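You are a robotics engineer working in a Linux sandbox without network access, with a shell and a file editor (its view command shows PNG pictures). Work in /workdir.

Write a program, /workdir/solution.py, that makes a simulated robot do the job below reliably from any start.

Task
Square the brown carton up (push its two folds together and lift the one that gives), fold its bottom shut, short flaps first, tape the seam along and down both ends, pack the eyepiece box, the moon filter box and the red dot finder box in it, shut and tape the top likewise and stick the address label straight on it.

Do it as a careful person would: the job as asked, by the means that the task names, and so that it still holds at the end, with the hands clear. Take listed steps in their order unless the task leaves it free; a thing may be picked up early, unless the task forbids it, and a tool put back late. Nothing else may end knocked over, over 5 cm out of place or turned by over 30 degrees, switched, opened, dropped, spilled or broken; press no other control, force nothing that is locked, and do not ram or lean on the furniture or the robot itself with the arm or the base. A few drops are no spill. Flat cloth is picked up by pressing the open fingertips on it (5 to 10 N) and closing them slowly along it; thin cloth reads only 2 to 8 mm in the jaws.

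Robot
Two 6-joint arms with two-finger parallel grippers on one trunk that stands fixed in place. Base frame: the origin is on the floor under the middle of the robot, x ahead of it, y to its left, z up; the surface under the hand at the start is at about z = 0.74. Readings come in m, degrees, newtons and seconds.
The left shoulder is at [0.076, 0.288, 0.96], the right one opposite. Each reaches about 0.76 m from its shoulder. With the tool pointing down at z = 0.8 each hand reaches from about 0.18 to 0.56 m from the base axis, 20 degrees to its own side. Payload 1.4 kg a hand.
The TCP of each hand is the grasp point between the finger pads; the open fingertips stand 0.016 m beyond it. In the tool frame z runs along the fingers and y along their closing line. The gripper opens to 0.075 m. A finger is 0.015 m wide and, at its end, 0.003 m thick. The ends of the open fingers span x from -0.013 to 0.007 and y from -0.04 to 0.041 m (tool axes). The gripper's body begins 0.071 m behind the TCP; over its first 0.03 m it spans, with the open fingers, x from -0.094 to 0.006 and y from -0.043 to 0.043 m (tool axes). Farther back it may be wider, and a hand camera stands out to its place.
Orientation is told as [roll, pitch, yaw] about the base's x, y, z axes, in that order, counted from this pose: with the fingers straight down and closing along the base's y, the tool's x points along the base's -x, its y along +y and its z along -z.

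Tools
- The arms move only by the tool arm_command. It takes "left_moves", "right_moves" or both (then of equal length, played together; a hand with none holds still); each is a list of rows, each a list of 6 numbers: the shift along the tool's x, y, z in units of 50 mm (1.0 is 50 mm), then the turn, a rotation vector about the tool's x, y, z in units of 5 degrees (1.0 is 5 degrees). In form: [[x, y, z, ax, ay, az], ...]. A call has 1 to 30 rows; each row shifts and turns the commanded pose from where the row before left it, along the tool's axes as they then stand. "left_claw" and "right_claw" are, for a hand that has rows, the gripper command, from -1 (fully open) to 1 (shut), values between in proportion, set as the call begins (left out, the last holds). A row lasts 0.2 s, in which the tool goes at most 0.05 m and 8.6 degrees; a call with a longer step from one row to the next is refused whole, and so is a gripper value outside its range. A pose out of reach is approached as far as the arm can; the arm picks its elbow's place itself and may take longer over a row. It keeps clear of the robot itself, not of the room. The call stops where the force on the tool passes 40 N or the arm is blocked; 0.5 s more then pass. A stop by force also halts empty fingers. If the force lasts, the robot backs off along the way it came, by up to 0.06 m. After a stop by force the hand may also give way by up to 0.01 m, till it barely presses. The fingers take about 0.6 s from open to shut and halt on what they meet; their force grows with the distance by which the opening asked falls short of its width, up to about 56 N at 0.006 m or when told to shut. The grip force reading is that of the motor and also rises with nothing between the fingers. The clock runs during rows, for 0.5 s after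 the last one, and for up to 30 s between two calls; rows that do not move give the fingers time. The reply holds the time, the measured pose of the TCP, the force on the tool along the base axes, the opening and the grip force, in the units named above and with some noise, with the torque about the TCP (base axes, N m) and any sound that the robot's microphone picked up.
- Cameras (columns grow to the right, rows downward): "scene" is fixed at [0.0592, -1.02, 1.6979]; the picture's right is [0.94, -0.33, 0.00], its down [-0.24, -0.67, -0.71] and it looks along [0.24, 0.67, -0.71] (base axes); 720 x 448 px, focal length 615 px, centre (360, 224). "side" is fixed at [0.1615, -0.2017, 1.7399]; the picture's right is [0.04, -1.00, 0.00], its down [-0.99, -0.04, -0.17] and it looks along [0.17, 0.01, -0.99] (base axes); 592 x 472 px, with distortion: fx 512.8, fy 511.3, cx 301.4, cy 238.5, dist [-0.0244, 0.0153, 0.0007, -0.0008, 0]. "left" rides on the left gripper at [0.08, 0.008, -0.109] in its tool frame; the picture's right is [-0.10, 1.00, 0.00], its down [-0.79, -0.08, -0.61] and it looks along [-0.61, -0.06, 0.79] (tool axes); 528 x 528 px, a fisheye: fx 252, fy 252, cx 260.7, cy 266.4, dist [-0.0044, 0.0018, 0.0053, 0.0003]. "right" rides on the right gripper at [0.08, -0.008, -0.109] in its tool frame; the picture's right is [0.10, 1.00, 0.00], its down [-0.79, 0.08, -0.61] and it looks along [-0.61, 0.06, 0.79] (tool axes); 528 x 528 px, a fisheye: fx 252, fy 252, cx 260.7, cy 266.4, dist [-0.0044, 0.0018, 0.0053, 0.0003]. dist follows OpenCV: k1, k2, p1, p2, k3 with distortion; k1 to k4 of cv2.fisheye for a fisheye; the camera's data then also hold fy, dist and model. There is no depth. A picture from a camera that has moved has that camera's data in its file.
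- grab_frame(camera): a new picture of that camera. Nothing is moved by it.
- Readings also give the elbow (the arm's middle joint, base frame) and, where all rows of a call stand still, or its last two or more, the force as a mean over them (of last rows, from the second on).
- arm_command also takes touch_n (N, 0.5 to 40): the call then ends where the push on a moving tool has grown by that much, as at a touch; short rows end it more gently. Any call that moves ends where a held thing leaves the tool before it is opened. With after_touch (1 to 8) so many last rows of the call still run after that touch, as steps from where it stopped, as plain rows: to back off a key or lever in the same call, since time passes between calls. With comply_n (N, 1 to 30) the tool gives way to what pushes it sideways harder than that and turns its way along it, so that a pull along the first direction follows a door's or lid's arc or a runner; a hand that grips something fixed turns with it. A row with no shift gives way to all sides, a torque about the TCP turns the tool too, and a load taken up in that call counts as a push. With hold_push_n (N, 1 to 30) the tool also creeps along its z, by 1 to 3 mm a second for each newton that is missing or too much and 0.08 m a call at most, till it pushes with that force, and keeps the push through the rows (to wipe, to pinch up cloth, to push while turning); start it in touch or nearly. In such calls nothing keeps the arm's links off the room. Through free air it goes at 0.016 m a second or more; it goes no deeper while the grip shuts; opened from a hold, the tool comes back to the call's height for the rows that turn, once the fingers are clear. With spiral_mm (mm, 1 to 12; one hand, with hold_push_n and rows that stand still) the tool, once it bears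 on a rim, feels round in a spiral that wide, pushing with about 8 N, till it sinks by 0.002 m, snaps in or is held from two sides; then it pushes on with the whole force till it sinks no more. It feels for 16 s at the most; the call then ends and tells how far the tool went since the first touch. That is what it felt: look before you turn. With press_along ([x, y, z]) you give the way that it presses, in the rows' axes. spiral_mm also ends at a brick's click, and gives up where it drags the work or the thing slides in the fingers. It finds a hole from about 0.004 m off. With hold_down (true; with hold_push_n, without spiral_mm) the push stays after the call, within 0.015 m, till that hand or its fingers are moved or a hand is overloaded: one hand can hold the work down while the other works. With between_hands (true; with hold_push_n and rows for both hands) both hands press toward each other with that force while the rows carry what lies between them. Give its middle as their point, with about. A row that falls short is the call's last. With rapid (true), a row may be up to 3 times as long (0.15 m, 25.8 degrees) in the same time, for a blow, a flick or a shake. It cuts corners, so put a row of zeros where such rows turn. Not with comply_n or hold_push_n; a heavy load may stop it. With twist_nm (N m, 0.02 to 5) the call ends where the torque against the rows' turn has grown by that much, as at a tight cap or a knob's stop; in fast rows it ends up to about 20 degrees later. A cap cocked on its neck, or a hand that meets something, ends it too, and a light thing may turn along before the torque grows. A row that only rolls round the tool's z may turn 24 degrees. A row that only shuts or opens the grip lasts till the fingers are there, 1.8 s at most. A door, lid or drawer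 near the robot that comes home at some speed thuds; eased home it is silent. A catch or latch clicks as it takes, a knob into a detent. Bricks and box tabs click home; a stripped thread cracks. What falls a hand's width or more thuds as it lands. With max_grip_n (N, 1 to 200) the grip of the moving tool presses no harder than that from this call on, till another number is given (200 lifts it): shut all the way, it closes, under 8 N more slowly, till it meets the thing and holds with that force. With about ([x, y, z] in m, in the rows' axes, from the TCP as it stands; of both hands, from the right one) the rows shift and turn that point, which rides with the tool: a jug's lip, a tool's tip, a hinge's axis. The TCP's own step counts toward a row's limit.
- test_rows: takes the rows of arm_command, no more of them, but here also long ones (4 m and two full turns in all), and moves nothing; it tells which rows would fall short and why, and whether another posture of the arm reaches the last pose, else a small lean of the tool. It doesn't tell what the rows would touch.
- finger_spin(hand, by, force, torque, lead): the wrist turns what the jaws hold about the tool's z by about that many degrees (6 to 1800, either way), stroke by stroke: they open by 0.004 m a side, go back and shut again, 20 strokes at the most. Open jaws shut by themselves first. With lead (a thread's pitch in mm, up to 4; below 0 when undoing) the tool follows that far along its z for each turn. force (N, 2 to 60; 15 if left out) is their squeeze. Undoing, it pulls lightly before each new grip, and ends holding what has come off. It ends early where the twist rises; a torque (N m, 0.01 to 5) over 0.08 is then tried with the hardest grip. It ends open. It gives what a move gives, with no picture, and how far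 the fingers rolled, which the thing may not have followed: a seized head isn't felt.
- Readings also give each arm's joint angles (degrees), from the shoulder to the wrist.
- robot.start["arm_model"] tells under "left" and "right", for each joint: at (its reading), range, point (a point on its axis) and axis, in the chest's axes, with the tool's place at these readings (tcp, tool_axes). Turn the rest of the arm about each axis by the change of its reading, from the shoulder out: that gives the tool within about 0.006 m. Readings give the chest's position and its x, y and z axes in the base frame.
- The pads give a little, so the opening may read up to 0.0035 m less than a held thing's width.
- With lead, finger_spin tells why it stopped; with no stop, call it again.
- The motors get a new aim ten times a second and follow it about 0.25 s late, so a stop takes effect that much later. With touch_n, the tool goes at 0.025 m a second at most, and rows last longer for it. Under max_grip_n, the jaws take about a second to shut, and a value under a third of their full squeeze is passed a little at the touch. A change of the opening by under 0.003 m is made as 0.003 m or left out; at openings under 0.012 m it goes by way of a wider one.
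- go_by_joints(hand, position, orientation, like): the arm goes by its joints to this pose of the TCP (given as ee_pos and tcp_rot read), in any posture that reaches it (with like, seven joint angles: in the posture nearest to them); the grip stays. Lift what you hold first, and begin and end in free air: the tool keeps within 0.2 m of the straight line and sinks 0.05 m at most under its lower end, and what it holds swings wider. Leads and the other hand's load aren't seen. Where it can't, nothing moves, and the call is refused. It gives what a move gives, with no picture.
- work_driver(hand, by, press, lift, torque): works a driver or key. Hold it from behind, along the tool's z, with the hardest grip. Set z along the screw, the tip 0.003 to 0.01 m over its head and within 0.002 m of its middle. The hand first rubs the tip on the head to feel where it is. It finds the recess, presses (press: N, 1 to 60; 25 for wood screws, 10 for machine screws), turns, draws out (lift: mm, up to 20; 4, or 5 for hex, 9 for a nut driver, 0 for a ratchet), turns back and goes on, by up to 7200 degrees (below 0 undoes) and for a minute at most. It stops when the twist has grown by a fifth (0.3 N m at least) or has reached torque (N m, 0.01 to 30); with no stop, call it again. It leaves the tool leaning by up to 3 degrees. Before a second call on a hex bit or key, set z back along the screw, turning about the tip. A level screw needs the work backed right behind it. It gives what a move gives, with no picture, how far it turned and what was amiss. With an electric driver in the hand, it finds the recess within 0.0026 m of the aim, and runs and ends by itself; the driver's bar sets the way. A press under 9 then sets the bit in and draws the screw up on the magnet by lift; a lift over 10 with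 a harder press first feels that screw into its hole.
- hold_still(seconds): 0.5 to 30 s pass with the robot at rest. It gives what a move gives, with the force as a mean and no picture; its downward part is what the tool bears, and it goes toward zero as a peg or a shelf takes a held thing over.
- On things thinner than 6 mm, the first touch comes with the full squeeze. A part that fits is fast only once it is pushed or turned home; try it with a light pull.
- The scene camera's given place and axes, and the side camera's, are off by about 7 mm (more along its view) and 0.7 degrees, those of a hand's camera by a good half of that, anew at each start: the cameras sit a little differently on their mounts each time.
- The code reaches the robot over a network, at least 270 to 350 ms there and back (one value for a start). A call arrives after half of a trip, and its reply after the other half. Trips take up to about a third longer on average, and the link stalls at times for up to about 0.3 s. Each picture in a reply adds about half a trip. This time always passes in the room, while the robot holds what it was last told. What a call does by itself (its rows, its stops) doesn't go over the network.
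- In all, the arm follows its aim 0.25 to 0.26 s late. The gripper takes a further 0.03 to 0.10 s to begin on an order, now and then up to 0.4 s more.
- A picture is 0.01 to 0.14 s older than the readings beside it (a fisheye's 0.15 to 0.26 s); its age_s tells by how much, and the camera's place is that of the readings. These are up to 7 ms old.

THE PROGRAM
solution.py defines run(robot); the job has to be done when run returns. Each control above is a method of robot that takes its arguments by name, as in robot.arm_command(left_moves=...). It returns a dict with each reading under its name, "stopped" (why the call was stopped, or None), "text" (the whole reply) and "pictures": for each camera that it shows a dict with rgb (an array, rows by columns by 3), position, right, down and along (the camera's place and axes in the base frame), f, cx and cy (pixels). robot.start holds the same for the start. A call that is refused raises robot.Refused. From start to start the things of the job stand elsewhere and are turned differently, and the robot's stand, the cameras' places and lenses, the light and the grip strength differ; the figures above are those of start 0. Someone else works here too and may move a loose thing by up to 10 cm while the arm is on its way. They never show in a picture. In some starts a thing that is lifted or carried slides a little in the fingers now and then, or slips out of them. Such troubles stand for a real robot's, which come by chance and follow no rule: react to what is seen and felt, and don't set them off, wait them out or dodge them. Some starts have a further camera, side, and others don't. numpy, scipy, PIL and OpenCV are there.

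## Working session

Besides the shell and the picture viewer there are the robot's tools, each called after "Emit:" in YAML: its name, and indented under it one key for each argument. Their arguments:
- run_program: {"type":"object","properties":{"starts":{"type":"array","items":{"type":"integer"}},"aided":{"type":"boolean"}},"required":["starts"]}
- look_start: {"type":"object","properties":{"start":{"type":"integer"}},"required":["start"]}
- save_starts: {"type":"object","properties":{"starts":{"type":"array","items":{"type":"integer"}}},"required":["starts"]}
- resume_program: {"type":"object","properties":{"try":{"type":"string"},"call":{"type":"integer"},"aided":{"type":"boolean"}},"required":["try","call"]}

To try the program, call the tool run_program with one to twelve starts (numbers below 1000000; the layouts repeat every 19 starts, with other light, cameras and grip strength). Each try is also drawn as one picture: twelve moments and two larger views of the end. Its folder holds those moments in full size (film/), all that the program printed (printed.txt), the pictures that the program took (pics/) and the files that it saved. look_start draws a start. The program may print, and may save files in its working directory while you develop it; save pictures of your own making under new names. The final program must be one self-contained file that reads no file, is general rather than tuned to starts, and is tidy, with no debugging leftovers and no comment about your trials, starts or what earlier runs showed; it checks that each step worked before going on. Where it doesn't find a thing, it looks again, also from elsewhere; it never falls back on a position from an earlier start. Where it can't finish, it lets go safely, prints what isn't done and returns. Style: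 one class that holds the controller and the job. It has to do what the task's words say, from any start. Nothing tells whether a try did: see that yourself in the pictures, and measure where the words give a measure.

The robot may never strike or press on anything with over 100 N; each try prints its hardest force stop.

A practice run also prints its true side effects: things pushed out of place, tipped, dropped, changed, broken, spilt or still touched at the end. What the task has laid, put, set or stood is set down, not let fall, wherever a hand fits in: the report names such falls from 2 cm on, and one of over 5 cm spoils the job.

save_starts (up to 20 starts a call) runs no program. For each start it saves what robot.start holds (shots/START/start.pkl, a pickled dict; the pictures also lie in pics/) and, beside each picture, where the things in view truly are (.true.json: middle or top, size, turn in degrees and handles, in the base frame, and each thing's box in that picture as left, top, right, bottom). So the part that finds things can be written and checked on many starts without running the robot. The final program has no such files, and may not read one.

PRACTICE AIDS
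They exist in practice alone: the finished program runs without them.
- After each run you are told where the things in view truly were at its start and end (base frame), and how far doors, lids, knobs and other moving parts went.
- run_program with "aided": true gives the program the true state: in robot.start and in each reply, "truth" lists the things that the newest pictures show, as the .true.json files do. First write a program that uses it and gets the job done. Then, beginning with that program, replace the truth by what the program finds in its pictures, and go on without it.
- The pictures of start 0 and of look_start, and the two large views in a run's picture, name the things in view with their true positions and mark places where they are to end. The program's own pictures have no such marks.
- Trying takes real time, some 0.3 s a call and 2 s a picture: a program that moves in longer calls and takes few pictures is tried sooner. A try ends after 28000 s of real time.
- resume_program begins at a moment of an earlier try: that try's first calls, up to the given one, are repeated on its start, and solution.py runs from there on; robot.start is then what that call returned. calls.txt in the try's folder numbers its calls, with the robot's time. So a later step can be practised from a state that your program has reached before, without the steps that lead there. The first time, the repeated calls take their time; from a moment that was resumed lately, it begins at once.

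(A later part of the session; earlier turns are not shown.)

View /tmp/ends093.png

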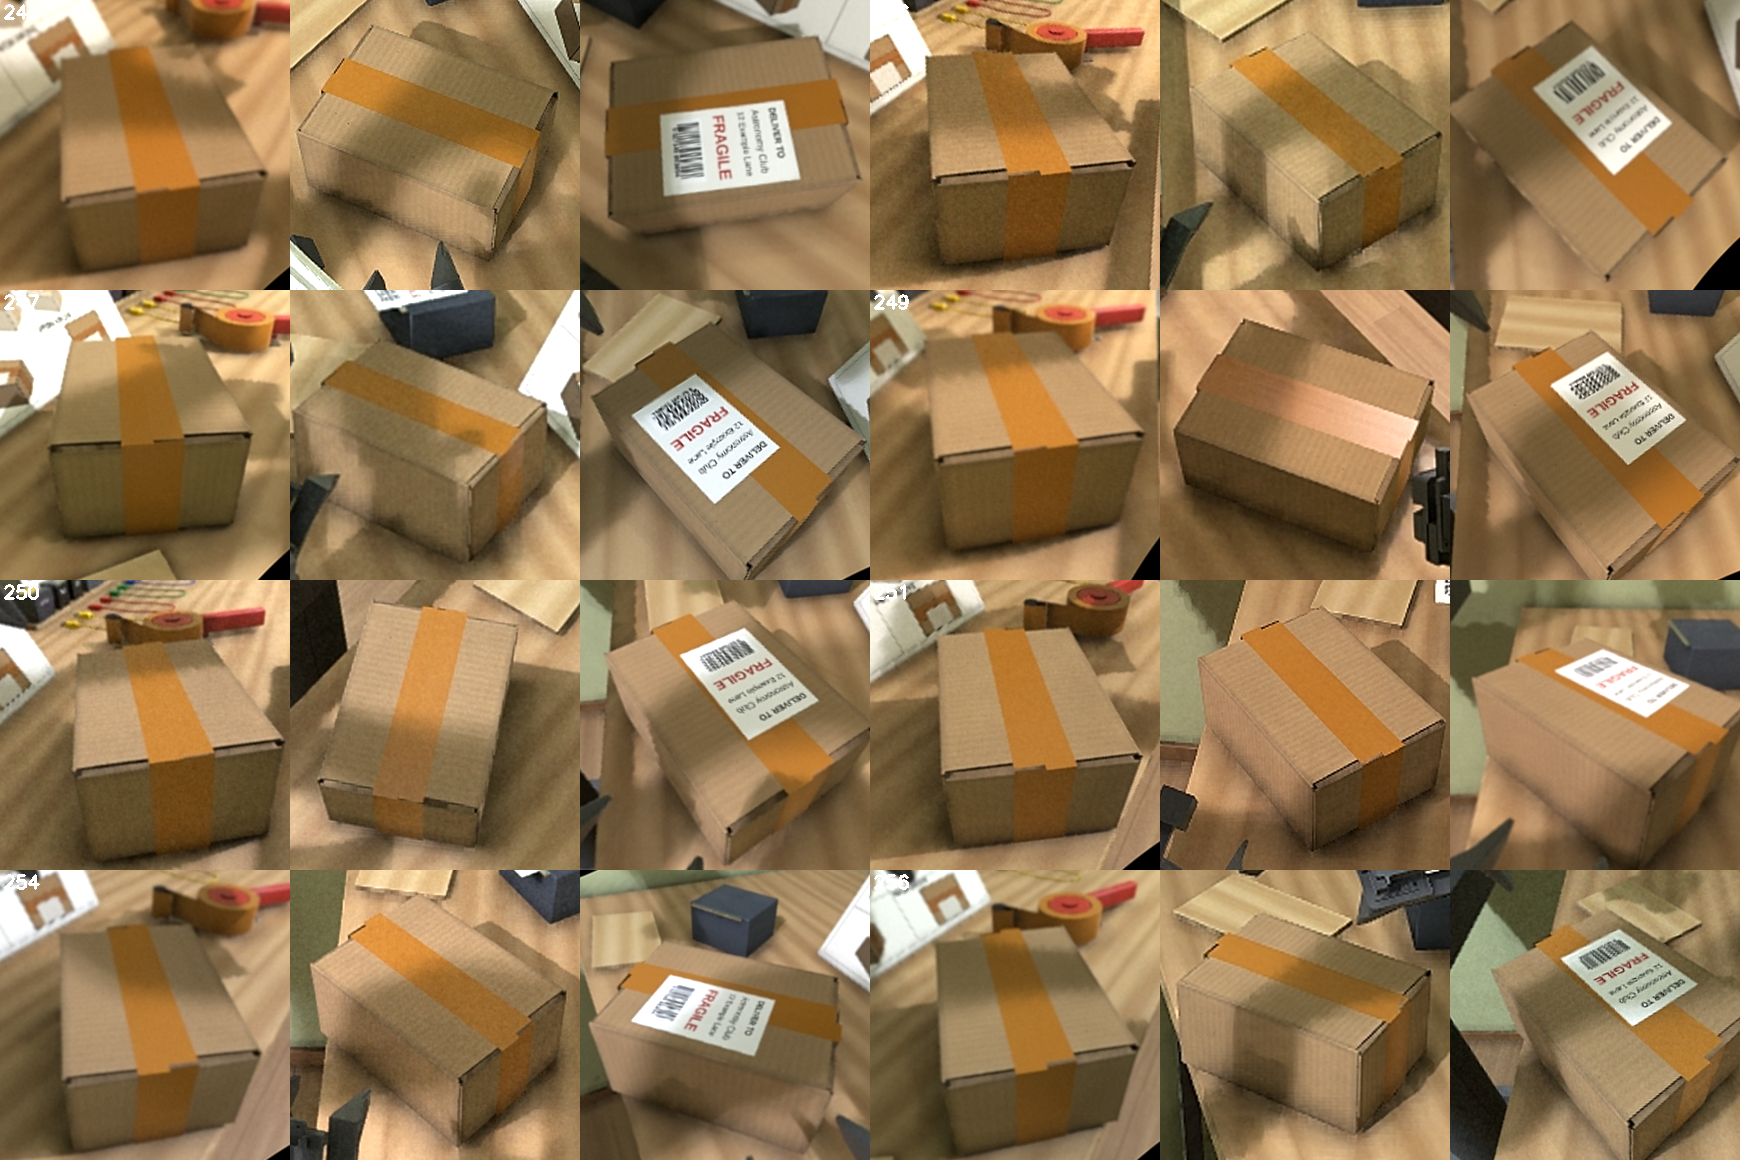

